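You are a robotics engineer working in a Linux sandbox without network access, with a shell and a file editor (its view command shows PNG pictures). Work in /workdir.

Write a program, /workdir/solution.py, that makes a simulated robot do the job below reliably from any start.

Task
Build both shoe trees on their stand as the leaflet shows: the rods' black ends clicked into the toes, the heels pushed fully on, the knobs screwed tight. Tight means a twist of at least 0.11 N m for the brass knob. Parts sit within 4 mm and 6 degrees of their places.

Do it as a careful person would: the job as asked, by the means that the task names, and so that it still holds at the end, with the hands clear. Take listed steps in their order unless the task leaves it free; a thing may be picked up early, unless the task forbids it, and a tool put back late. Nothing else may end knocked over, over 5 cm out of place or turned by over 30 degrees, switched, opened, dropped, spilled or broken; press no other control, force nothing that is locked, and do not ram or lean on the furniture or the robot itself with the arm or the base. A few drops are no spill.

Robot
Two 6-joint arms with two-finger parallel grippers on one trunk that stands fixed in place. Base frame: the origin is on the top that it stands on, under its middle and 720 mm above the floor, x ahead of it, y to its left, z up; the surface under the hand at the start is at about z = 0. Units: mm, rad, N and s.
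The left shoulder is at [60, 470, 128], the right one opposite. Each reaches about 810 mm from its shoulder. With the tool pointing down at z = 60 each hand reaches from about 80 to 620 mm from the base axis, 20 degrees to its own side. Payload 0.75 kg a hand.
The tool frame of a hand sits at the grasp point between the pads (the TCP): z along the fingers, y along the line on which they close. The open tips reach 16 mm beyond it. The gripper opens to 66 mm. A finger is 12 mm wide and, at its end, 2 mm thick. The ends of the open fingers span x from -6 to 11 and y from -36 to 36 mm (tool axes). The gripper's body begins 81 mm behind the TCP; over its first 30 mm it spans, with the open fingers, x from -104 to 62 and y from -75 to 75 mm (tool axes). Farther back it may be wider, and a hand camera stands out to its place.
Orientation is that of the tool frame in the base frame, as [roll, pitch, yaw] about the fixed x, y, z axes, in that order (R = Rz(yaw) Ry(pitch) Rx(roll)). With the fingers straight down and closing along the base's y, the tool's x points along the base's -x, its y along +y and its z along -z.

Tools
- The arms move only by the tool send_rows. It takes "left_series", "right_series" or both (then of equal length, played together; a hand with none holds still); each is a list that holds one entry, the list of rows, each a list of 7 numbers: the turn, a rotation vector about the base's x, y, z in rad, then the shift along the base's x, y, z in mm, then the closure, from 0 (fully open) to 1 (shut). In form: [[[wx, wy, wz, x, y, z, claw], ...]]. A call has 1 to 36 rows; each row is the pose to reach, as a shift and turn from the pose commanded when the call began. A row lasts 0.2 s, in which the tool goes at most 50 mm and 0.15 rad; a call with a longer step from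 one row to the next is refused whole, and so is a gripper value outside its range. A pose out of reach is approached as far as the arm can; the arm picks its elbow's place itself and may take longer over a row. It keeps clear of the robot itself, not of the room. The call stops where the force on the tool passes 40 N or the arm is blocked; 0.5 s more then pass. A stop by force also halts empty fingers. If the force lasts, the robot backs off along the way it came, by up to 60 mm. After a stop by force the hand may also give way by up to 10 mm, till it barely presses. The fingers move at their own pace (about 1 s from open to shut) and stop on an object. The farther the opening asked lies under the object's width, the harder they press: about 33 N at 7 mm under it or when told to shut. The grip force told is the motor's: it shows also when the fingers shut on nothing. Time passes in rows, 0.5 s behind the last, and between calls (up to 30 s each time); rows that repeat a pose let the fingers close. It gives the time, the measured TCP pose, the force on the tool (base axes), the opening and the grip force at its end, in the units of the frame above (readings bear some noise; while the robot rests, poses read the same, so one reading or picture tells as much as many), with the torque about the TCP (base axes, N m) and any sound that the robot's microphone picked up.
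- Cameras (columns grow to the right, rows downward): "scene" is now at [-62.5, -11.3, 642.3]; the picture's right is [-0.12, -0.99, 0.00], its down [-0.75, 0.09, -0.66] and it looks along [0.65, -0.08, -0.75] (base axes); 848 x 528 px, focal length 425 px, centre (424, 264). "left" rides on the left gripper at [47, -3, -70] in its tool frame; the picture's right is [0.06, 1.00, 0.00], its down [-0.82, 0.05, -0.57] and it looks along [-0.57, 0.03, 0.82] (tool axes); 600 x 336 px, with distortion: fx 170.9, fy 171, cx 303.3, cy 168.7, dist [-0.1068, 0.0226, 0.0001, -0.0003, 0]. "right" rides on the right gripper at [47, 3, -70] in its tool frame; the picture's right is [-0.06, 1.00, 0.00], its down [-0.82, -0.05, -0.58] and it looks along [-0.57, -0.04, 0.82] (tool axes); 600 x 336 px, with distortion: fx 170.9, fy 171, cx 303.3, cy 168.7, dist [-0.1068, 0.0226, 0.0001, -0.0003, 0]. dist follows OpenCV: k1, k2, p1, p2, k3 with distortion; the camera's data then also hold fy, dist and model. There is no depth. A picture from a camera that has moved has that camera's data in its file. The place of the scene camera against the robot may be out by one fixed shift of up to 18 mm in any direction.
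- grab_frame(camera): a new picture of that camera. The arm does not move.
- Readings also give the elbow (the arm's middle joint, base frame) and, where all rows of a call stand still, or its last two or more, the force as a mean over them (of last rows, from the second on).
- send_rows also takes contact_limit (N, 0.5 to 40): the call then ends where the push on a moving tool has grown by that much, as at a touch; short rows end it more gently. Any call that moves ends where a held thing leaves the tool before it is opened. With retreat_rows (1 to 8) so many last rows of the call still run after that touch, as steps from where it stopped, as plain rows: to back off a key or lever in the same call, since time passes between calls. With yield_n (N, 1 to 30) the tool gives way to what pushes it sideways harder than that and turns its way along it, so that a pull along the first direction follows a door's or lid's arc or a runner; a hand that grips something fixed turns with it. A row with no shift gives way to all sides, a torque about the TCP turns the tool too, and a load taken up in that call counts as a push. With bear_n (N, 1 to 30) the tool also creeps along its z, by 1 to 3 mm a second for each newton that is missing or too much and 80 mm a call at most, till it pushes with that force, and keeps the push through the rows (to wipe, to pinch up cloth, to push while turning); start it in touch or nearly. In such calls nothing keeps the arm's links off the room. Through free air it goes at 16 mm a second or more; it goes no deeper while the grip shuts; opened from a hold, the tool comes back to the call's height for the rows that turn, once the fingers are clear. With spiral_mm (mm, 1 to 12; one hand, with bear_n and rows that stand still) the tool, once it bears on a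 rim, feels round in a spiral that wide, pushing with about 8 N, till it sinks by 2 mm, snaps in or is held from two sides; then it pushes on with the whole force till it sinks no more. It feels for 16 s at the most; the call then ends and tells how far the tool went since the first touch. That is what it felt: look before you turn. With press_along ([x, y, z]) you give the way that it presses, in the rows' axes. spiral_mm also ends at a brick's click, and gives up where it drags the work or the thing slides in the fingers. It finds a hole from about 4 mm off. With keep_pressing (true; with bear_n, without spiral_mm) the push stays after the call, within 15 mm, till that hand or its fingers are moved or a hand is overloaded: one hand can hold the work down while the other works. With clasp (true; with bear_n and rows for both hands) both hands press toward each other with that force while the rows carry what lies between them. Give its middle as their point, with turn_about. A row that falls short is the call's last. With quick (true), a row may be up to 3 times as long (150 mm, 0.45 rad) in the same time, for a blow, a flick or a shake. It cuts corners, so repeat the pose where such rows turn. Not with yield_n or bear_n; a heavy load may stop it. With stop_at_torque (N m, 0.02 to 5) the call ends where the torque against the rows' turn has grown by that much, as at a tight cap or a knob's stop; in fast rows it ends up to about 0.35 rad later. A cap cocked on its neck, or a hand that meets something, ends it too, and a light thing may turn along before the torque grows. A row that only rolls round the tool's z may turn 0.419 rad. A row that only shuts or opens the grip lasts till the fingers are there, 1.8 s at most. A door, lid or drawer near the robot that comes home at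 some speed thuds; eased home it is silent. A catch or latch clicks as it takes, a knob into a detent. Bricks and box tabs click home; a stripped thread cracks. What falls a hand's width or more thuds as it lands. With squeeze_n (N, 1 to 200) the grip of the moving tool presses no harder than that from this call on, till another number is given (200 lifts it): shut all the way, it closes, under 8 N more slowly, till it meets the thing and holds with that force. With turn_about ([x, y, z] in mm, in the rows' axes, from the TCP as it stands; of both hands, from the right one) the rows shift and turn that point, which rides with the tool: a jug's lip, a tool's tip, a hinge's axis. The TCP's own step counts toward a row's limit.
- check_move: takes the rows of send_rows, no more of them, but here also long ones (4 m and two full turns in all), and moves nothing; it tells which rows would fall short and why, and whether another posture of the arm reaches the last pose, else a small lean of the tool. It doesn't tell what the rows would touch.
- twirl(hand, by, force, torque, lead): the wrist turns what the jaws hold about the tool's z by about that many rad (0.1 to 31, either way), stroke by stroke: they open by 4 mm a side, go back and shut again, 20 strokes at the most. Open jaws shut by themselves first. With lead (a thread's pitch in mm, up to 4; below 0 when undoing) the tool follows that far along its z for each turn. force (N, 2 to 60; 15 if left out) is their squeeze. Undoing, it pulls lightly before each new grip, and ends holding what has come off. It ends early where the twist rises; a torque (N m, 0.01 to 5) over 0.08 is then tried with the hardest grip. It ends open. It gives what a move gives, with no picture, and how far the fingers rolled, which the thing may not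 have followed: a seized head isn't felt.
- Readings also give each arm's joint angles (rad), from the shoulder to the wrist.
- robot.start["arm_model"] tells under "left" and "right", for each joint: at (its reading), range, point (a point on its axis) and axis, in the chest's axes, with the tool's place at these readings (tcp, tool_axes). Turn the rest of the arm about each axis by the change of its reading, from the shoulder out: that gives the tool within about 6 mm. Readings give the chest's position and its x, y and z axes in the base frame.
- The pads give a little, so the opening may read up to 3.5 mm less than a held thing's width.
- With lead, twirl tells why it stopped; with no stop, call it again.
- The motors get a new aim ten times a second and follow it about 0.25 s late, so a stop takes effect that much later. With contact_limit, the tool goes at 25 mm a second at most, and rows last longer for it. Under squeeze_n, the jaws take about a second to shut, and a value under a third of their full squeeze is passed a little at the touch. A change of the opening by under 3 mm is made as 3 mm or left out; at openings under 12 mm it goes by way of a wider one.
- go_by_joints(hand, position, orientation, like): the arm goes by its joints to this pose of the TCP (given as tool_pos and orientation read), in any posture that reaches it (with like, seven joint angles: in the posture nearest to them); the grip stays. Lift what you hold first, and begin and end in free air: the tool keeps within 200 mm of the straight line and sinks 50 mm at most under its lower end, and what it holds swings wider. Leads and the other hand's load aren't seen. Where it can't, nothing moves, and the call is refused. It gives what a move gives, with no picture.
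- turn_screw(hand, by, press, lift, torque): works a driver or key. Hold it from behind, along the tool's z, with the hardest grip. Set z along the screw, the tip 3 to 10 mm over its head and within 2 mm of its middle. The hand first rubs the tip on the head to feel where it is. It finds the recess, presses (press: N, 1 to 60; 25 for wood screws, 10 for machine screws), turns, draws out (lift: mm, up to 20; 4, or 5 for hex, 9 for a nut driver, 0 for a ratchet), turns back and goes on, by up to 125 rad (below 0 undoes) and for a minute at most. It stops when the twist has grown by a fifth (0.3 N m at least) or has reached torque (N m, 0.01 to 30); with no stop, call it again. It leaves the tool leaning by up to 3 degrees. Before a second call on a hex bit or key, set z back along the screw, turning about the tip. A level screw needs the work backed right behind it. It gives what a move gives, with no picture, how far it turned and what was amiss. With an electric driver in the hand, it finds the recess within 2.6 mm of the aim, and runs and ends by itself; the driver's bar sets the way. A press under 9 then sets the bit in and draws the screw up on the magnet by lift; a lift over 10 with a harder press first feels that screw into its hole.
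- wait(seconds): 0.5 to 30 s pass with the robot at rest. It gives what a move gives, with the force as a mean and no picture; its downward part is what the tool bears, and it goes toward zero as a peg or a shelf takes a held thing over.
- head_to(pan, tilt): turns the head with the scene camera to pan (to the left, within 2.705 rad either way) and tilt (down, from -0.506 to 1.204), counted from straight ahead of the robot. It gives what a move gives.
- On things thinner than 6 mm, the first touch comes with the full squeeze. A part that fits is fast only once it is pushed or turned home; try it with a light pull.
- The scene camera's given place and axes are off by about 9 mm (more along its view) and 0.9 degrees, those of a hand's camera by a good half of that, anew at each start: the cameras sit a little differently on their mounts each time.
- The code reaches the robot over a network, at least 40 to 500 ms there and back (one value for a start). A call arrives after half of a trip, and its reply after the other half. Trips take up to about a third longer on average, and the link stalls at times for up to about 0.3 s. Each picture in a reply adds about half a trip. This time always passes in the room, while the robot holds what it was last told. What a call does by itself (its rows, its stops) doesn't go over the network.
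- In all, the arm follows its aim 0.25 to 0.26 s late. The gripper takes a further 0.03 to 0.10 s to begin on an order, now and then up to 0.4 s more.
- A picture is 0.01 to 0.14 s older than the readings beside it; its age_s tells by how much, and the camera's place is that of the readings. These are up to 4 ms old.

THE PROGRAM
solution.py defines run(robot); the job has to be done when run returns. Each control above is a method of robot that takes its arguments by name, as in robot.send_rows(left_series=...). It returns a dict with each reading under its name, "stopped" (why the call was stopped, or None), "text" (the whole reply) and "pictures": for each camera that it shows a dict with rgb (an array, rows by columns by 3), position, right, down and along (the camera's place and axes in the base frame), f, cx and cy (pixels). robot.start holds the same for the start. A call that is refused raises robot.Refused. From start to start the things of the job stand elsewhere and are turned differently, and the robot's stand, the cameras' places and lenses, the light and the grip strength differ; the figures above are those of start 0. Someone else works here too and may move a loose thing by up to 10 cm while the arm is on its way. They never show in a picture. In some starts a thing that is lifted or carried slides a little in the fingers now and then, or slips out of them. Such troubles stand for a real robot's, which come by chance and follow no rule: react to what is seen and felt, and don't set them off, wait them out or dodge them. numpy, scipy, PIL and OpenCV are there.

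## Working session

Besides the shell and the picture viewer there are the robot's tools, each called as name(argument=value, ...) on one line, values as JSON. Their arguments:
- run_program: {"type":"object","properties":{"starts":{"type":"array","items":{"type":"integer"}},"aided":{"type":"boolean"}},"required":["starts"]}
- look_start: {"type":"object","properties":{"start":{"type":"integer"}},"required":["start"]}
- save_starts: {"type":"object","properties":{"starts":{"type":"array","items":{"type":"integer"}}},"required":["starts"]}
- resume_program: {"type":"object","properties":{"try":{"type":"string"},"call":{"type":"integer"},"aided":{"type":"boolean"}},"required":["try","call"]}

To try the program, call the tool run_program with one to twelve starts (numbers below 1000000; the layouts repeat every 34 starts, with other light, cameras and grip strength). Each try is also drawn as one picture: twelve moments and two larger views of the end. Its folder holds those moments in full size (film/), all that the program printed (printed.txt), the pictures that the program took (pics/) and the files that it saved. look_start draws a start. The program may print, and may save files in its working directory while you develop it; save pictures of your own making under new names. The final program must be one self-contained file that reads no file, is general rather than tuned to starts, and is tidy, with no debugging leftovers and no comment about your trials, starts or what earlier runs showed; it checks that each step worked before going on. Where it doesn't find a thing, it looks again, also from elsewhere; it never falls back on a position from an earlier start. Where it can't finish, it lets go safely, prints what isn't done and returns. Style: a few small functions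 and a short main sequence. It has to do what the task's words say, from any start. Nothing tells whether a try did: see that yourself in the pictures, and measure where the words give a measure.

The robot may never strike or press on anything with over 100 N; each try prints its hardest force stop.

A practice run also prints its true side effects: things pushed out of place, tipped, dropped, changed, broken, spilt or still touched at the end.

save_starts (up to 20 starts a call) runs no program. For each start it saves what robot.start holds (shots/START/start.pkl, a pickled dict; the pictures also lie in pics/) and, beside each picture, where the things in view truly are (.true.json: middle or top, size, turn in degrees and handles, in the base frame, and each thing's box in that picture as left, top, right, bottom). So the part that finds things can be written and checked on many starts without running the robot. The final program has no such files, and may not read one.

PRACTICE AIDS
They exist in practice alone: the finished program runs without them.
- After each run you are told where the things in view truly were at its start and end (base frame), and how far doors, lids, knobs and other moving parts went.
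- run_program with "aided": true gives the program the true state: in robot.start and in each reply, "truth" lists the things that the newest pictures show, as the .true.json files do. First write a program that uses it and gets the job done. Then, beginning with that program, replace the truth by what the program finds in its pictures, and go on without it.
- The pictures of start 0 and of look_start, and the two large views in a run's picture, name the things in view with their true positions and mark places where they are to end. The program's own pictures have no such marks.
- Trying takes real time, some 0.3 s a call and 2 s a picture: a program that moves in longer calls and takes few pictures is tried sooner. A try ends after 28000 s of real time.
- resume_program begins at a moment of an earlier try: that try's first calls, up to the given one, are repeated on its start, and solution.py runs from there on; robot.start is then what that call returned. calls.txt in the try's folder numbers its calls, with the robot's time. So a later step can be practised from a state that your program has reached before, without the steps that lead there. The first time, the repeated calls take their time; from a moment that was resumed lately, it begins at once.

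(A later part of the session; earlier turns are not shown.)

```bash
cd /workdir; cat src/d_chain.py src/e_arm.py
```

```text
# ---------------------------------------------------------------- arms

JOINTS = [0, 1, 3, 4, 5, 6]


class Chain:
    """An arm's kinematics as its motors read them, in the base frame."""

    def __init__(self, model, chest):
        self.zero = np.array(model['at'])[JOINTS]
        self.limits = np.array(model['range'])[JOINTS]
        self.points = np.array(model['point'])[JOINTS] + chest
        self.axes = unit(np.array(model['axis'])[JOINTS])
        axes = Rotation.from_matrix(np.array(model['tool_axes']).T).as_matrix()
        self.tool = pose(np.add(model['tcp'], chest), axes)
        self.shoulder = self.points[1]

    def forward(self, joints, jacobian=False):
        T, points, axes = np.eye(4), [], []
        for point, axis, angle in zip(self.points, self.axes, joints - self.zero):
            points.append(T[:3, :3] @ point + T[:3, 3])
            axes.append(T[:3, :3] @ axis)
            R = cv2.Rodrigues(axis * angle)[0]
            T = T @ pose(point - R @ point, R)
        T = T @ self.tool
        return (T, np.c_[np.cross(axes, T[:3, 3] - points), axes].T) if jacobian else T

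    def inverse(self, goal, joints):
        for _ in range(30):
            T, J = self.forward(joints, True)
            change = np.linalg.solve(J, step_between(T, goal))
            joints = joints + change / max(1, norm(change) / 0.3)
            if norm(change) < 1e-3:
                break
        return joints

    def facing(self, goal):
        """A relaxed posture that is turned toward the goal."""
        now, wanted = (np.arctan2(*(T[:3, 3] - self.shoulder)[1::-1]) for T in (self.tool, goal))
        return np.array([self.zero[0] + self.axes[0, 2] * (wanted - now), 0.1, 1.5, 0, 1.5, 0])

    def elbow(self, joints):
        return apply(self.forward(np.r_[joints[:2], self.zero[2:]]) @ inv(self.tool), self.points[2])

    def comfortable(self, joints):
        inside = (joints > self.limits[:, 0] + 0.06) & (joints < self.limits[:, 1] - 0.06)
        wrist = apply(self.forward(joints) @ inv(self.tool), self.points[4])
        return inside.all() and abs(joints[3]) < 1.7 and joints[4] > 0.3 and norm(wrist - self.shoulder) < 592


class Calibration:
    """What the readings miss: joint offsets, the arm's foot in the stand's frame, the camera's mount."""

    def __init__(self, chain, mount, stand):
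        self.chain, self.mount_as_told = chain, mount
        self.foot_as_told = inv(stand) @ shift(*chain.shoulder)
        self.x = np.zeros(24)
        self.cov = spread((0.008, 2.2), (18, 1.2), (4, 0.5), (0.3, 0.06))
        self.slack = self.cov[18:, 18:].copy()

    def base(self, x):
        return self.foot_as_told @ twist(x[6:12]) @ shift(*-self.chain.shoulder)

    def mount(self, x):
        return twist(x[12:18] * [1, 1, 1, 0, 0, 0]) @ self.mount_as_told @ twist(x[12:18] * [0, 0, 0, 1, 1, 1])

    def tool(self, joints, x=None):
        x = self.x if x is None else x
        return self.base(x) @ self.chain.forward(joints + x[:6]) @ twist(x[18:])

    def camera(self, joints, x=None):
        return self.tool(joints, x) @ self.mount(self.x if x is None else x)

    def joints(self, goal, near=None):
        goal = inv(self.base(self.x)) @ goal
        joints = self.chain.inverse(goal, self.chain.facing(goal) if near is None else near + self.x[:6])
        return (joints - self.x[:6] + np.pi) % (2 * np.pi) - np.pi

    def forget_slack(self):
        """The last six numbers are the play of a single pose."""
        self.x[18:], self.cov[18:], self.cov[:, 18:] = 0, 0, 0
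        self.cov[18:, 18:] = self.slack

    def update(self, picture, edges, place, nudges):
        """Fits from each of the nudged starts and takes the best fit over if it is good."""
        self.forget_slack()
        fits = [Fit(picture, edges, place, self.x, self.cov, self.x + nudge) for nudge in nudges]
        fit = max(fits, key=lambda fit: fit.count)
        if fit.share > 0.4 and fit.count >= 20:
            self.x, self.cov = fit.x, fit.cov
        self.x[18:] = 0
        return fit

    def fit_fingers(self, picture, gap):
        return self.update(picture, lambda eye: finger_edges(gap), lambda x: inv(self.mount(x)), [0])

    def fit_stand(self, picture):
        unsure = np.sqrt(np.diag(self.cov)[3:6]).max() > 0.02
        nudges = [0] + [sign * 0.06 * np.eye(24)[k] for k in (3, 4, 5) for sign in (-1, 1) if unsure]
        return self.update(picture, stand_edges, lambda x: inv(self.camera(picture.joints, x)), nudges)


COMPLIANCE = np.array([5.7, 4.3, 4.3, 14, 9, 20]) * 1e-6  # rad per N mm


class Arm:
    """Moves one hand in the stand's frame.

    The joints trail their aim by their friction and their load, so each aim leads by as much.
    """

    def __init__(self, robot, name, stand):
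        self.robot, self.name, self.closure, self.hold, self.snaps = robot, name, 0.0, None, 0
        self.chain = Chain(robot.start['arm_model'][name], robot.start['chest position'])
        self.read(robot.wait(seconds=1))
        self.calibration = Calibration(self.chain, inv(self.told) @ grab(robot, name).pose, stand)
        self.lose_aim()

    def read(self, reply):
        turned = Rotation.from_euler('xyz', reply[self.name + '_orientation']).as_matrix()
        self.told = pose(reply[self.name + '_tool_pos'], turned)
        self.joints = self.chain.inverse(self.told, np.array(reply[self.name + '_joint angles'])[JOINTS])
        self.gap = reply[self.name + '_finger_gap']
        self.snaps += 'snap' in reply['text']
        return reply

    @property
    def pose(self):
        return self.calibration.tool(self.joints)

    @property
    def base(self):
        return self.calibration.base(self.calibration.x)

    def outward(self, point):
        """The level vector from the shoulder to a point."""
        return (point - apply(self.base, self.chain.shoulder))[:2]

    def bearing(self, point):
        return np.degrees(np.arctan2(*self.outward(point)[::-1]))

    @property
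    def holds(self):
        return self.hold is not None and self.gap > self.hold.part.width / 2

    def lag(self, joints, directions):
        reach = norm((self.chain.forward(joints)[:3, 3] - self.chain.shoulder)[:2])
        friction = np.array([3, 2.5 + 0.034 * reach, 7, 3, 4.5, 2.5])
        return (directions * friction + [0, 2.5 - 0.036 * reach, 0, 0, 0, 0]) / 1000

    def lose_aim(self):
        """After a stop the aim lies somewhere near the hand; the next moves tell where."""
        self.aim, self.doubt = self.joints + self.lag(self.joints, 0), np.full(6, 50.0)

    def learn_aim(self, directions):
        self.doubt += 0.7
        gain = np.abs(directions) * self.doubt / (self.doubt + 1)
        self.aim = self.aim - gain * (self.aim - self.joints - self.lag(self.joints, directions))
        self.doubt *= 1 - gain

    def series(self, aims):
        steps = [step_between(self.chain.forward(self.aim), self.chain.forward(aim)) for aim in aims]
        return {self.name + '_series': [[[*np.roll(step, 3).tolist(), self.closure] for step in steps]]}

    def send(self, aims, rows=36, **options):
        for first in range(0, len(aims), rows):
            part = aims[first:first + rows]
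            reply = self.read(self.robot.send_rows(**self.series(part), **options))
            self.aim = part[-1]
            if reply['stopped']:
                self.lose_aim()
                break
        return reply

    def reaches(self, goal):
        """Tells whether the arm takes a pose at ease, with the back of its elbow clear of the wall."""
        joints = self.calibration.joints(goal)
        elbow = apply(self.base, self.chain.elbow(joints))[:2] - 57 * unit(self.outward(goal[:3, 3]))
        exact = norm(step_between(self.calibration.tool(joints), goal)) < 0.1
        return exact and self.chain.comfortable(joints) and elbow[1] > WALL + 55

    def allows(self, goals):
        """Asks the robot whether the hand can go through these poses without meeting it."""
        stops = [self.joints, *map(self.calibration.joints, goals)]
        path = [joints for a, b in zip(stops, stops[1:]) for joints in np.linspace(a, b, 5)[1:]]
        return 'short' not in self.robot.check_move(**self.series(path))['text']

    def plan(self, goal, pace):
        """The aims for an eased straight move, and the way that each joint turns at its end."""
        start, end = self.joints, self.calibration.joints(goal)
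        origin, way = self.pose[:3, 3], goal[:3, 3] - self.pose[:3, 3]
        swing = np.abs(end - start)
        turning = max(swing[0], swing[1], swing[3:].sum(), norm(step_between(self.pose, goal)[3:]))
        count = int(np.ceil(1.5 * max(norm(way) / pace, turning / 0.1))) + 2
        aims, joints, lead = [], start, self.aim - start
        for share in np.linspace(0, 1, count + 1)[1:]:
            share = share * share * (3 - 2 * share)
            between = start + share * (end - start)
            T = pose(origin + share * way, self.calibration.tool(between)[:3, :3])
            before, joints = joints, self.calibration.joints(T, between)
            directions = np.sign(joints - before)
            lead = lead + np.clip(self.lag(joints, directions) - lead, -0.02, 0.02)
            aims.append(joints + lead)
        return aims, directions

    def move(self, goal, pace=28):
        """Goes straight to a pose in free air."""
        aims, directions = self.plan(goal, pace)
        stopped = self.send(aims)['stopped']
        if stopped or norm(step_between(self.pose, goal) * [1, 1, 1, 200, 200, 200]) > 30:
            self.lose_aim()
            raise Failed(f'the {self.name} hand was stopped on its way')
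        self.learn_aim(directions)

    def settle(self, goal, within=0.6):
        """Trims the last millimetres, if it can without the shoulder, whose friction is the greatest."""
        scale = np.array([1, 1, 1, 50, 50, 50])
        for _ in range(8):
            error = step_between(self.pose, goal) * scale
            if norm(error[:3]) < within and norm(error[3:]) < 2 * within:
                return True
            to_base = np.kron(np.eye(2), self.base[:3, :3].T)
            J = self.chain.forward(self.joints, True)[1] * scale[:, None]
            change = np.linalg.solve(J, to_base @ error)
            if abs(change[1]) < 0.008:
                change = np.linalg.lstsq(J * [1, 0, 1, 1, 1, 1], to_base @ error, rcond=None)[0]
            directions = np.sign(change) * (np.abs(change) * norm(J, axis=0) > 0.25)
            aim = self.joints + change * np.abs(directions) + self.lag(self.joints, directions)
            self.send([(self.aim + aim) / 2, aim])
            self.learn_aim(directions)
        return False

    def glide(self, goals, pace=6):
        """Goes through poses at which the hand may touch something."""
        return all(not self.send(self.plan(goal, pace)[0])['stopped'] for goal in goals)

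    def push(self, force, advance=True):
        """Pushes with a force from where the hand is, on top of the friction if it is to advance."""
        J = np.kron(np.eye(2), self.base[:3, :3]) @ self.chain.forward(self.joints, True)[1]
        directions = advance * np.sign(np.linalg.solve(J, np.r_[force, 0, 0, 0]))
        aim = self.joints + self.lag(self.joints, directions) + COMPLIANCE * (force @ J[:3])
        return self.send([*np.linspace(self.aim, aim, 5)[1:], aim])

    def roll(self, angle, **options):
        """Turns the last joint alone: clockwise, seen from behind the hand, by an angle in degrees."""
        end = self.aim + np.radians(angle) * np.eye(6)[5]
        aims = list(np.linspace(self.aim, end, int(abs(angle) / 8) + 2)[1:])
        return self.send(aims, 22, **options)

    def set_gap(self, gap, squeeze=200):
        self.closure = float(np.clip(1 - gap / 66, 0, 1))
        return self.send([self.aim] * 2, squeeze_n=squeeze)

    def open(self):
        if self.closure:
            self.set_gap(66)

    def hide_fingers(self, picture):
        for side in (-1, 1):
            rim = polyline(finger_rim(side, self.gap), DARK, 3)[0]
            picture.hide(picture.pixels(apply(inv(self.calibration.mount(self.calibration.x)), rim)))

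    def look(self, masked=True):
        picture = grab(self.robot, self.name)
        self.joints = self.chain.inverse(picture.pose @ inv(self.calibration.mount_as_told), self.joints)
        picture.joints, picture.tool, picture.pose = self.joints, self.pose, self.calibration.camera(self.joints)
        if masked:
            self.hide_fingers(picture)
        return picture

    def viewing(self, target, distance, hand, above=0.1):
        """The pose, turned like `hand`, that shows a point a little above the picture's middle."""
        mount = self.calibration.mount(self.calibration.x)
        return shift(*target) @ hand @ shift(*-apply(mount, unit(np.array([0, -above, 1])) * distance))

    def over(self, T, height, radius=0):
        """The pose raised to a height, and moved in or out till it is in reach and that far from the shoulder."""
        T, way = shift(z=max(0, height - T[2, 3])) @ T, self.outward(T[:3, 3])
        for step in np.arange(max(0, radius - norm(way)), 200, 10) * np.sign(350 - norm(way)):
            if self.reaches(shift(*step * unit(way)) @ T):
                return shift(*step * unit(way)) @ T
        return T

    def route(self, goal, height=125):
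        """Poses that lead up, over and down to a goal, with any wide turn made away from the shoulder."""
        here = self.pose
        radius = 250 if norm(step_between(here, goal)[3:]) > 0.3 else 0
        stops = [here]
        for T in (self.over(here, height), self.over(here, height, radius),
                  self.over(goal, height, radius), self.over(goal, height)):
            if min(np.abs(T - other).max() for other in (stops[-1], goal)) > 12:
                stops.append(T)
        return stops[1:] + [goal]

    def travel(self, goal, height=125):
        for stop in self.route(goal, height):
            self.move(stop)


def grab(robot, camera):
    return Picture(robot.grab_frame(camera=camera)['pictures'][camera])


def calibrate(arm, side):
    """Shows the stand to a hand's camera from many sides and fits the arm's errors to it."""
    calibration, pictures = arm.calibration, []
    for yaw, pitch, roll, distance in ((45, 0, 0, 320), (0, -15, 0, 280), (-40, 0, 12, 230), (15, 15, -15, 220),
                                       (60, -20, 0, 200), (90, 0, 15, 200), (90, 22, 0, 230), (135, 5, -12, 220),
                                       (170, -15, 0, 220), (90, -10, -15, 180)):
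        views = [arm.viewing((0, side * y, STAND_TOP), distance, hand(-side * yaw, pitch, side * roll), 0.3)
                 for y in range(70, 200, 25)]
        view = next(filter(arm.reaches, views), None)
        if view is not None:
            arm.travel(view)
            picture = arm.look(masked=False)
            if len(pictures) < 3:
                calibration.fit_fingers(picture, arm.gap)
            arm.hide_fingers(picture)
            picture.free[cv2.dilate(picture.maps[..., CEDAR], np.ones((5, 5))) > 0.7] = 0
            calibration.fit_stand(picture)
            pictures.append(picture)
    calibration.cov *= 9
    shares = [calibration.fit_stand(picture).share for picture in pictures]
    return len(shares) >= 5 and np.median(shares) > 0.6
```

```bash
cd /workdir; cat src/f_find.py src/g_bench.py
```

```text
# ---------------------------------------------------------------- finding things

def fit_pose(picture, edges, T, cov, middle=(0, 0, 0), frame=np.eye(4)):
    """Refines a pose given in `frame`; `cov` is about the point `middle`, in that frame's axes."""
    pivot = shift(*apply(T, middle))
    before, after = inv(picture.pose) @ frame @ pivot, inv(pivot) @ T
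    fit = Fit(picture, edges, lambda x: before @ twist(x) @ after, np.zeros(6), cov)
    fit.pose = pivot @ twist(fit.x) @ after
    return fit


def fit_part(picture, part, T, cov, frame=np.eye(4)):
    return fit_pose(picture, part.edges, T, cov, part.middle, frame)


def fit_stand(picture):
    """The stand's pose in the base frame, as the scene camera has it."""
    xs, ys = np.arange(100, 600, 2.0), np.arange(-500, 500, 2.0)
    pine = picture.maps[..., WOOD] - picture.maps[..., CEDAR] - picture.maps[..., BRASS]
    mask = cv2.morphologyEx(np.uint8(picture.from_above(pine, xs, ys, 25) > 0.4), cv2.MORPH_OPEN, np.ones((9, 9)))
    contours = cv2.findContours(mask, cv2.RETR_EXTERNAL, cv2.CHAIN_APPROX_NONE)[0]
    if not contours:
        return None
    (v, u), _, angle = cv2.minAreaRect(max(contours, key=cv2.contourArea))
    guess = shift(xs[0] + 2 * u, ys[0] + 2 * v) @ turn(z=-((angle + 45) % 90 - 45))
    fits = [fit_pose(picture, stand_edges, shift(z=z) @ guess, spread((9, 1.5))) for z in (0, -15, 15)]
    fit = max(fits, key=lambda fit: fit.count)
    return fit.pose if fit.share > 0.5 else None


def find_stand(robot):
    for pan, tilt in (None, None), (0, 0.9), (0.3, 1), (-0.3, 1):
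        if pan is not None:
            robot.head_to(pan=pan, tilt=tilt)
        T = fit_stand(grab(robot, 'scene'))
        if T is not None:
            return shift(*T[:2, 3]) @ turn(z=heading(T))
    raise Failed('the stand was not found')


def resting(part, rotation, spot):
    """The pose of a part that lies on the ground, turned so, with its middle over a spot."""
    T = pose(rotation=rotation[:3, :3]) @ shift(*-part.middle)
    return shift(spot[0], spot[1], ground(spot) - apply(T, part.body)[:, 2].min()) @ T


def spot_of(part, T):
    return apply(T, part.middle)


def nearest_first(part, poses, point):
    return sorted(poses, key=lambda T: norm(spot_of(part, T) - point))


def on_table(point):
    return -290 < point[0] < 175 and abs(point[1]) < 600


def patches(picture, part):
    """Rough poses for the patches that have the part's colour and about its size."""
    mask = np.uint8(cv2.GaussianBlur(picture.maps[..., part.cue], (0, 0), 1) > 0.3) & picture.free
    _, labels, stats, middles = cv2.connectedComponentsWithStats(mask)
    spots = []
    for k in np.flatnonzero(stats[:, cv2.CC_STAT_AREA] > 20)[1:]:
        spot = picture.on_level(middles[k], 25)
        spot = picture.on_level(middles[k], ground(spot) + part.middle[2])
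        shape = cv2.convexHull(np.float32(picture.project(apply(resting(part, np.eye(4), spot), part.body))))
        size = stats[k, cv2.CC_STAT_AREA] / max(cv2.contourArea(shape), 1)
        if on_table(spot) and 0.3 < size < 1.5:
            spots.append(spot)
        elif on_table(spot) and 1.5 <= size < 3.5:
            pixels = np.float32(np.argwhere(labels == k)[:, ::-1])
            halves = cv2.kmeans(pixels, 2, None, (cv2.TERM_CRITERIA_MAX_ITER, 10, 0), 2, cv2.KMEANS_PP_CENTERS)[2]
            spots += list(picture.on_level(halves, spot[2]))
    return [shift(*spot - part.middle) for spot in spots]


def rod_likeness(picture, poses):
    """How much the picture shows a bar with a black end at each of these poses."""
    places = [(8, 5), (8, 14), (8, 28), (11, -110), *((11, y) for y in range(-6, -95, -11))]
    pattern = np.array([[(side * x, y, 0, 1) for side in (-1, 0, 1)] for x, y in places])
    pixels = picture.project(np.einsum('nij,psj->npsi', poses[:, :3], pattern))
    left, middle, right = np.moveaxis(picture.sample(picture.maps, pixels)[..., [BRIGHT, WOOD]], 2, 0)
    steel = np.median(middle[:, 4:], axis=1, keepdims=True)
    way = unit(steel - np.median(np.concatenate([left[:, 4:], right[:, 4:]], 1), axis=1, keepdims=True))
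    stands_out = np.minimum(((middle - left) * way).sum(2), ((middle - right) * way).sum(2))
    bar = np.sort((stands_out * picture.sees(pixels).all(2))[:, 4:], axis=1)[:, 1:7].mean(1)
    ends = ((steel - middle[:, 3:4]) * way).sum(2)[:, 0]
    around = np.c_[(left + right)[:, :2, 0].mean(1) / 2, middle[:, 2, 0], steel[:, 0, 0] - 0.7]
    black = around.min(1) - middle[:, :2, 0].max(1)
    return np.minimum(bar, 2 * ends).clip(0) * black.clip(0) * (1 - steel[:, 0, 1]) * (1 - middle[:, 0, 1])


def bars(picture):
    """Rough poses for the rods: dark spots from which a bar leads away."""
    xs, ys = np.arange(-290, 175, 2.0), np.arange(-600, 300, 2.0)
    light = picture.from_above(picture.maps[..., BRIGHT], xs, ys, 23)
    dark = cv2.GaussianBlur(light, (0, 0), 4) - cv2.GaussianBlur(light, (0, 0), 1.5)
    peaks = (dark > 0.05) & (dark == cv2.dilate(dark, np.ones((5, 5)))) & (cv2.erode(light, np.ones((7, 7))) > 0)
    turns = np.array([turn(z=yaw) @ shift(y=y) for yaw in range(0, 360, 3) for y in (-6, -11)])
    found = []
    for row, column in np.argwhere(peaks):
        poses = shift(xs[row], ys[column], 23) @ turns
        scores = rod_likeness(picture, poses)
        found.append((scores.max(), poses[scores.argmax()]))
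    rods = []
    for score, T in sorted(found, key=lambda item: -item[0]):
        apart = [np.abs(apply(inv(other), spot_of(Rod, T)) - Rod.middle)[:2] > (15, 90) for other in rods]
        if score > 0.05 and on_table(spot_of(Rod, T)) and all(map(any, apart)):
            rods.append(T)
    return rods


def sightings(picture, part):
    return bars(picture) if part is Rod else patches(picture, part)


def overlap(picture, part, T):
    """How well the part's silhouette at a pose agrees with the patch of its colour (0 to 1)."""
    pixels = picture.project(apply(T, part.body))
    drawn = cv2.fillConvexPoly(np.zeros_like(picture.free), cv2.convexHull(np.int32(np.rint(pixels))), 1)
    around = cv2.dilate(drawn, np.ones((15, 15))) & picture.free
    coloured = np.uint8(picture.maps[..., part.cue] > 0.3) & around
    return (drawn & coloured).sum() / max(((drawn | coloured) & around).sum(), 1)


def guesses(picture, part, rough):
    """The poses worth fitting for a part that was sighted roughly."""
    spot = spot_of(part, rough)
    if part is Rod:
        flanks = apply(rough, [[(x, y, 0) for y in range(-90, 0, 2)] for x in (-8, 8)])
        wood = picture.sample(picture.maps, picture.project(flanks))[..., WOOD]
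        on_rests = ground(spot) == BOARD_TOP and (wood > 0.5).sum(1).min() >= 3
        return [shift(*picture.on_level(picture.project(spot), ground(spot) + (14 if on_rests else 5)) - spot) @ rough]
    poses = []
    for rest in part.rests:
        turns = [resting(part, turn(z=yaw) @ rest, spot) for yaw in range(0, 360, 20)]
        poses += sorted(turns, key=lambda T: -overlap(picture, part, T))[:5]
    return poses


def recognise(picture, part, rough):
    """Fits a part that was sighted roughly, lying flat or else leaning. Gives its pose, or None."""
    fits = []
    for guess in guesses(picture, part, rough):
        loose = fit_part(picture, part, guess, spread(((4, 4, 3), (5, 5, 8))))
        fits.append(fit_part(picture, part, loose.pose, spread((2, 3))))
        flat = shift(*spot_of(part, loose.pose)[:2] - spot_of(part, guess)[:2]) @ guess
        yaw = np.degrees(step_between(guess, loose.pose)[5])
        flat = about(spot_of(part, flat), turn(z=yaw)) @ flat
        fits.append(fit_part(picture, part, flat, FLAT))
        fits[-1].share += 0.04
    fit = max(fits, key=lambda fit: fit.share * (fit.count > 25))
    note('best', fit)  # dev
    return fit.pose if fit.share > 0.65 and fit.count > 25 else None


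def meeting(pictures, spots):
    """The point nearest to the lines of sight through a spot of each picture."""
    eyes = [picture.pose[:3, 3] for picture in pictures]
    across = [np.eye(3) - np.outer(ray, ray) for ray in unit(np.subtract(spots, eyes))]
    return np.linalg.solve(sum(across), sum(plane @ eye for plane, eye in zip(across, eyes)))


def recognise_knob(pictures, spots):
    """Tells from two low views how a knob lies. Gives its pose, or None."""
    spot = meeting(pictures, spots)
    guesses = [shift(*spot) @ rest @ shift(*-Knob.middle) for rest in Knob.rests]
    trials = [[fit_part(picture, Knob, T, spread((2, (0.2, 0.2, 6)))) for picture in pictures] for T in guesses]
    fits = max(trials, key=lambda fits: sum(fit.share for fit in fits))
    note('knob shares', str(np.round([[fit.share for fit in fits] for fits in trials], 2).T.tolist()))  # dev
    if min(fit.share for fit in fits) < 0.55:
        return None
    between = stepped(fits[0].pose, step_between(fits[0].pose, fits[1].pose) / 2)
    return resting(Knob, between, meeting(pictures, [spot_of(Knob, fit.pose) for fit in fits]))


# ---------------------------------------------------------------- the bench

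class Bench:
    """The two arms, calibrated to the stand, and what is known of the parts."""

    def __init__(self, robot):
        self.robot, self.stand, self.placed, self.loose = robot, find_stand(robot), {}, []
        self.arms = self.left, self.right = Arm(robot, 'left', self.stand), Arm(robot, 'right', self.stand)
        self.pressed, self.back, self.sighted, self.misses = None, LEAFLETS, [], 0

    def park(self, arm):
        x, y, _ = arm.chain.shoulder
        arm.travel(inv(self.stand) @ shift(x + 200, 0.6 * y, 290) @ hand(-np.sign(y) * 40))

    def masked(self, picture):
        for (part, *_), T in self.placed.items():
            picture.cover(part, T)
        return picture

    def anchor(self, moved):
        """Keeps the frame on the stand, which has moved so."""
        moved = shift(*moved[:2, 3]) @ turn(z=heading(moved))
        self.stand = self.stand @ moved
        for arm in self.arms:
            arm.calibration.foot_as_told = inv(moved) @ arm.calibration.foot_as_told

    def locate(self, arm):
        """Looks where the stand is now, since its board slides easily."""
        side = np.sign(arm.chain.shoulder[1])
        for _ in range(3):
            if self.view(arm, np.array([0, side * 70, STAND_TOP]), 230, -side * 90, 0.3):
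                fit = fit_pose(self.masked(arm.look()), stand_edges, np.eye(4), spread(((6, 6, 0.2), (0.05, 0.05, 1))))
                if fit.share > 0.55:
                    return self.anchor(fit.pose)
            self.park(arm)
            self.anchor(inv(self.stand) @ find_stand(self.robot))
        raise Failed('the stand was lost from view')

    def clearance(self, tool, gap):
        """How far a hand keeps from the room, the robot's foot and the parts. Its tips may come near the ground."""
        own = hand_points(gap)
        points = apply(tool, own)
        gaps = [self.back + 0.45 * points[:, 2] - points[:, 0], points[:, 1] - WALL - 20,
                (points[:, 2] - ground(points)) * np.where(own[:, 2] > 0, 30, 1),
                outside(points, [(-90, 132, 0), (90, 147, 48)]),
                outside(apply(self.stand, points), [(-60, -50, 0), (65, 50, 90)])]
        things = [(part, T) for (part, *_), T in self.placed.items()] + self.loose
        return np.min(gaps + [outside(apply(inv(T), points), part.body) for part, T in things])

    def view(self, arm, spot, distance, facing=None, above=0.1, pitches=(0, -20, 20, -40), unlike=None):
        """Brings a hand's camera to bear on a spot, from whichever side it can, or from another than `unlike`."""
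        yaws = [] if facing is None else [facing, facing + 180]
        yaws += list(arm.bearing(spot) + np.roll([0, 45, -45, 90, -90, 135, -135], -self.misses))
        for pitch in pitches:
            for yaw in yaws:
                goal = arm.viewing(spot, distance, hand(yaw, pitch), above)
                sight = unit(spot - apply(goal, arm.calibration.mount_as_told[:3, 3]))
                if ((unlike is None or sight @ unit(spot - unlike.pose[:3, 3]) < 0.85)
                        and norm(arm.outward(goal[:3, 3])) > 170 and arm.reaches(goal)
                        and self.clearance(goal, 66) > 10 and arm.allows(arm.route(goal))):
                    arm.open()
                    arm.travel(goal)
                    return True
        return False

    def overviews(self, arms):
        """Pictures of the table: from the head, then from the hands."""
        for arm in arms * 2:
            picture = grab(self.robot, 'scene')
            stand = fit_stand(picture)
            picture.pose = inv(self.stand if stand is None else stand) @ picture.pose
            yield self.masked(picture)
            for x, y in (-130, 200), (50, 200), (50, 420), (-130, 420), (-130, 0), (30, 0):
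                if self.view(self.use(arm, arms), np.array([x, np.sign(arm.chain.shoulder[1]) * y, 0]), 330):
                    yield self.masked(arm.look())
            self.park(arm)

    def use(self, arm, arms):
        """Gets the other arm out of the way of this one."""
        for other in arms:
            if other is not arm and other.pose[2, 3] < 280:
                self.park(other)
        return arm

    def close_up(self, arm, part, rough, unlike=None):
        """Gives a close picture of a part that was sighted and its rough pose in it, following it if it has moved."""
        for _ in range(3):
            spot = spot_of(part, rough)
            how = {Rod: (175, heading(rough), 0.5), Knob: (150, None, 0.1, (27, 15, 0, -20))}.get(part, (190,))
            if not self.view(arm, spot, *how, unlike=unlike):
                break
            picture = self.masked(arm.look())
            near = nearest_first(part, sightings(picture, part), spot)
            if not near or norm(spot_of(part, near[0]) - spot) > 140:
                break
            rough = near[0]
            if norm(spot_of(part, rough) - spot) < 25:
                return picture, rough
        raise Failed(f'the {part.name} is not seen from near')

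    def examine(self, arm, part, rough):
        """Looks closely at a part that was sighted and gives its pose."""
        picture, rough = self.close_up(arm, part, rough)
        if part is Knob:
            other, again = self.close_up(arm, part, rough, picture)
            T = recognise_knob([picture, other], [spot_of(part, rough), spot_of(part, again)])
        else:
            T = recognise(picture, part, rough)
        if T is None:
            raise Failed(f'this is no {part.name}')
        picture.cover(part, T, 6)
        self.loose = [(kind, other) for kind in (Heel, Knob) for other in sightings(picture, kind)]
        return T

    def candidates(self, arms, part, toward, expected):
        yield from expected
        for picture in self.overviews(arms):
            self.sighted = nearest_first(part, sightings(picture, part), toward)[:4]
            yield from self.sighted

    def find(self, arms, part, toward, *expected):
        """Looks for a loose part, the nearest to a point first. Gives the arm that is at it, and its pose."""
        self.loose = []
        for rough in self.candidates(arms, part, toward, expected):
            arm = min(arms, key=lambda arm: norm(arm.outward(spot_of(part, rough) - (0, 50, 0))))
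            with suppress(Failed):
                return arm, self.examine(self.use(arm, arms), part, rough)
            self.misses += 1
        raise Failed(f'no {part.name} was found')

    def room(self, arm, goal, gap):
        """The clearance of a hand that comes in to a pose, fingers first."""
        way = goal, goal @ shift(z=-55)
        upright = goal[2, 2] < -0.6 and abs(goal[2, 1]) < 0.45
        return min(self.clearance(G, gap) for G in way) if upright and all(map(arm.reaches, way)) else -np.inf

    def choose(self, arm, part, T, grips, places):
        """The first of the places, with the first of the grips, for which the hand has room at both ends."""
        self.back = max(self.back, apply(T, part.body)[:, 0].max() + 2)
        rooms = [self.room(arm, T @ grip, part.opening) for grip in grips]
        for needed in 8, 3, -3:
            fitting = [grip for grip, room in zip(grips, rooms) if room > needed]
            for place in places:
                for grip in list(fitting):
                    if self.room(arm, place @ grip, part.opening) > needed:
                        nearer = shift(*-6 * unit(arm.outward(T[:3, 3])), -4) @ T @ grip
                        if arm.allows([*arm.route(T @ grip @ shift(z=-55)), nearer]):
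                            return grip, place
                        fitting = [other for other in fitting if other is not grip]
        raise Failed(f'there is no room to take the {part.name}')

    def take(self, arm, part, T, grip):
        """Takes hold of a part, watching that it stays where it was."""
        arm.set_gap(part.opening)
        arm.travel(T @ grip @ shift(z=-55))
        for back in 24, 10:
            fit = fit_part(self.masked(arm.look()), part, T, spread(((3, 3, 0.3), (0.3, 0.3, 2))))
            if fit.share < 0.3 or norm(step_between(T, fit.pose)[:3]) > 7:
                raise Failed(f'the {part.name} is no longer where it was')
            if part in (Heel, Knob):
                T = shift(*step_between(T, fit.pose)[:2]) @ T
            arm.move(T @ grip @ shift(z=-back), 10)
        arm.move(T @ grip, 10)
        arm.settle(T @ grip, 1.2)
        arm.set_gap(0)
        if abs(arm.gap + 1.5 - part.width) > 4:
            arm.set_gap(part.opening)
            raise Failed(f'the {part.name} was missed')
        arm.hold = Hold(arm, part, T)
        return arm.hold

    def press(self, x):
        """Presses a toe into its recess with the left fingertips, which also keeps the board from sliding."""
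        arm = self.left
        if self.pressed != x:
            self.let_up()
            goal = shift(x, TOE_BACK + 80, RECESS_FLOOR + 31) @ hand(-90, 45) @ shift(-8, 0, -16)
            arm.set_gap(0)
            arm.travel(shift(0, 6, 22) @ goal, 110)
            arm.move(shift(0, 2, 8) @ goal, 8)
            self.pressed = x
            arm.glide([shift(0, -1, -3) @ goal])
            arm.push(np.array([0, -5, -17]))

    def let_up(self):
        if self.pressed is not None:
            self.pressed = None
            self.left.push(np.zeros(3))
            self.left.move(shift(0, 10, 55) @ self.left.pose)

    def clear(self):
        """Puts back what the hands hold and takes them away."""
        for arm in self.right, self.left:
            for attempt in range(3):
                with suppress(Failed, self.robot.Refused):
                    hold = arm.hold
                    if arm.holds and hold.origin is not None and attempt == 0:
                        hold.put_down(hold.origin, 75)
                    elif hold:
                        hold.release()
                    if arm is self.left:
                        self.let_up()
                    self.park(arm)
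                    break


class Hold:
    """A part in a hand. `pose` is the part's pose in the tool's frame."""

    def __init__(self, arm, part, T):
        self.arm, self.part, self.origin = arm, part, T
        held = inv(arm.pose) @ T
        across = np.abs(held[1, :2]).argmax()
        squared = np.cross(held[:3, across], (0, np.sign(held[1, across]), 0))
        if part in (Rod, Heel):
            held = about(spot_of(part, held), twist(np.r_[0, 0, 0, squared])) @ held
        self.pose = shift(y=-apply(held, part.body.min(0) / 2 + part.body.max(0) / 2)[1]) @ held
        self.seen = None if part in (Rod, Knob) else self.see(self.pose).pose

    @property
    def where(self):
        return self.arm.pose @ self.pose

    def tool(self, T):
        """Where the hand has to be for the part to be at a pose."""
        return T @ inv(self.pose)

    def see(self, guess):
        picture = self.arm.look()
        return fit_part(picture, self.part, guess, spread(((3, 0.5, 3), (0.7, 4, 0.7))), picture.tool)

    def feel(self):
        if not self.arm.holds:
            raise Failed(f'the {self.part.name} slipped out of the fingers')

    def follow(self):
        """Follows a slip in the fingers."""
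        self.feel()
        fit = self.see(self.seen)
        if np.abs(apply(fit.pose, self.part.body) - apply(self.seen, self.part.body)).max() > 3:
            self.pose, self.seen = fit.pose @ inv(self.seen) @ self.pose, fit.pose

    def follow_tip(self, picture, pivots):
        """Finds how far a rod has pivoted between the fingers, from where its tip is seen."""
        self.feel()
        pinch = np.array([0, -50, 0])
        guesses = [self.pose @ about(pinch, turn(x=pivot)) for pivot in pivots]
        cov = spread((0.3, (0.1, 2, 0.7)))
        fits = [fit_pose(picture, Rod.tip_edges, guess, cov, pinch, picture.tool) for guess in guesses]
        fit = max(fits, key=lambda fit: fit.count)
        note('tip', fit, apply(inv(self.pose) @ fit.pose, (0, 20, 0)) - (0, 20, 0))  # dev
        if fit.share > 0.5:
            self.pose = fit.pose

    def carry(self, T, level):
        """Takes the part to a pose, with its underside passing at a level."""
        below = self.arm.pose[2, 3] - apply(self.where, self.part.body)[:, 2].min()
        self.arm.travel(self.tool(T), level + below)

    def put_down(self, T, level):
        self.carry(shift(z=35) @ T, level)
        if self.seen is not None:
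            self.follow()
        self.arm.move(self.tool(shift(z=10) @ T), 10)
        self.arm.glide([self.tool(shift(z=-1) @ T)])
        self.arm.push(np.array([0, 0, -2]))
        note('put down', self.where)  # dev
        self.release()

    def release(self):
        self.arm.push(np.zeros(3))
        self.arm.set_gap(min(self.part.opening, 2 * self.part.width))
        self.arm.hold = None
        self.arm.move(self.arm.pose @ shift(z=-50))
```

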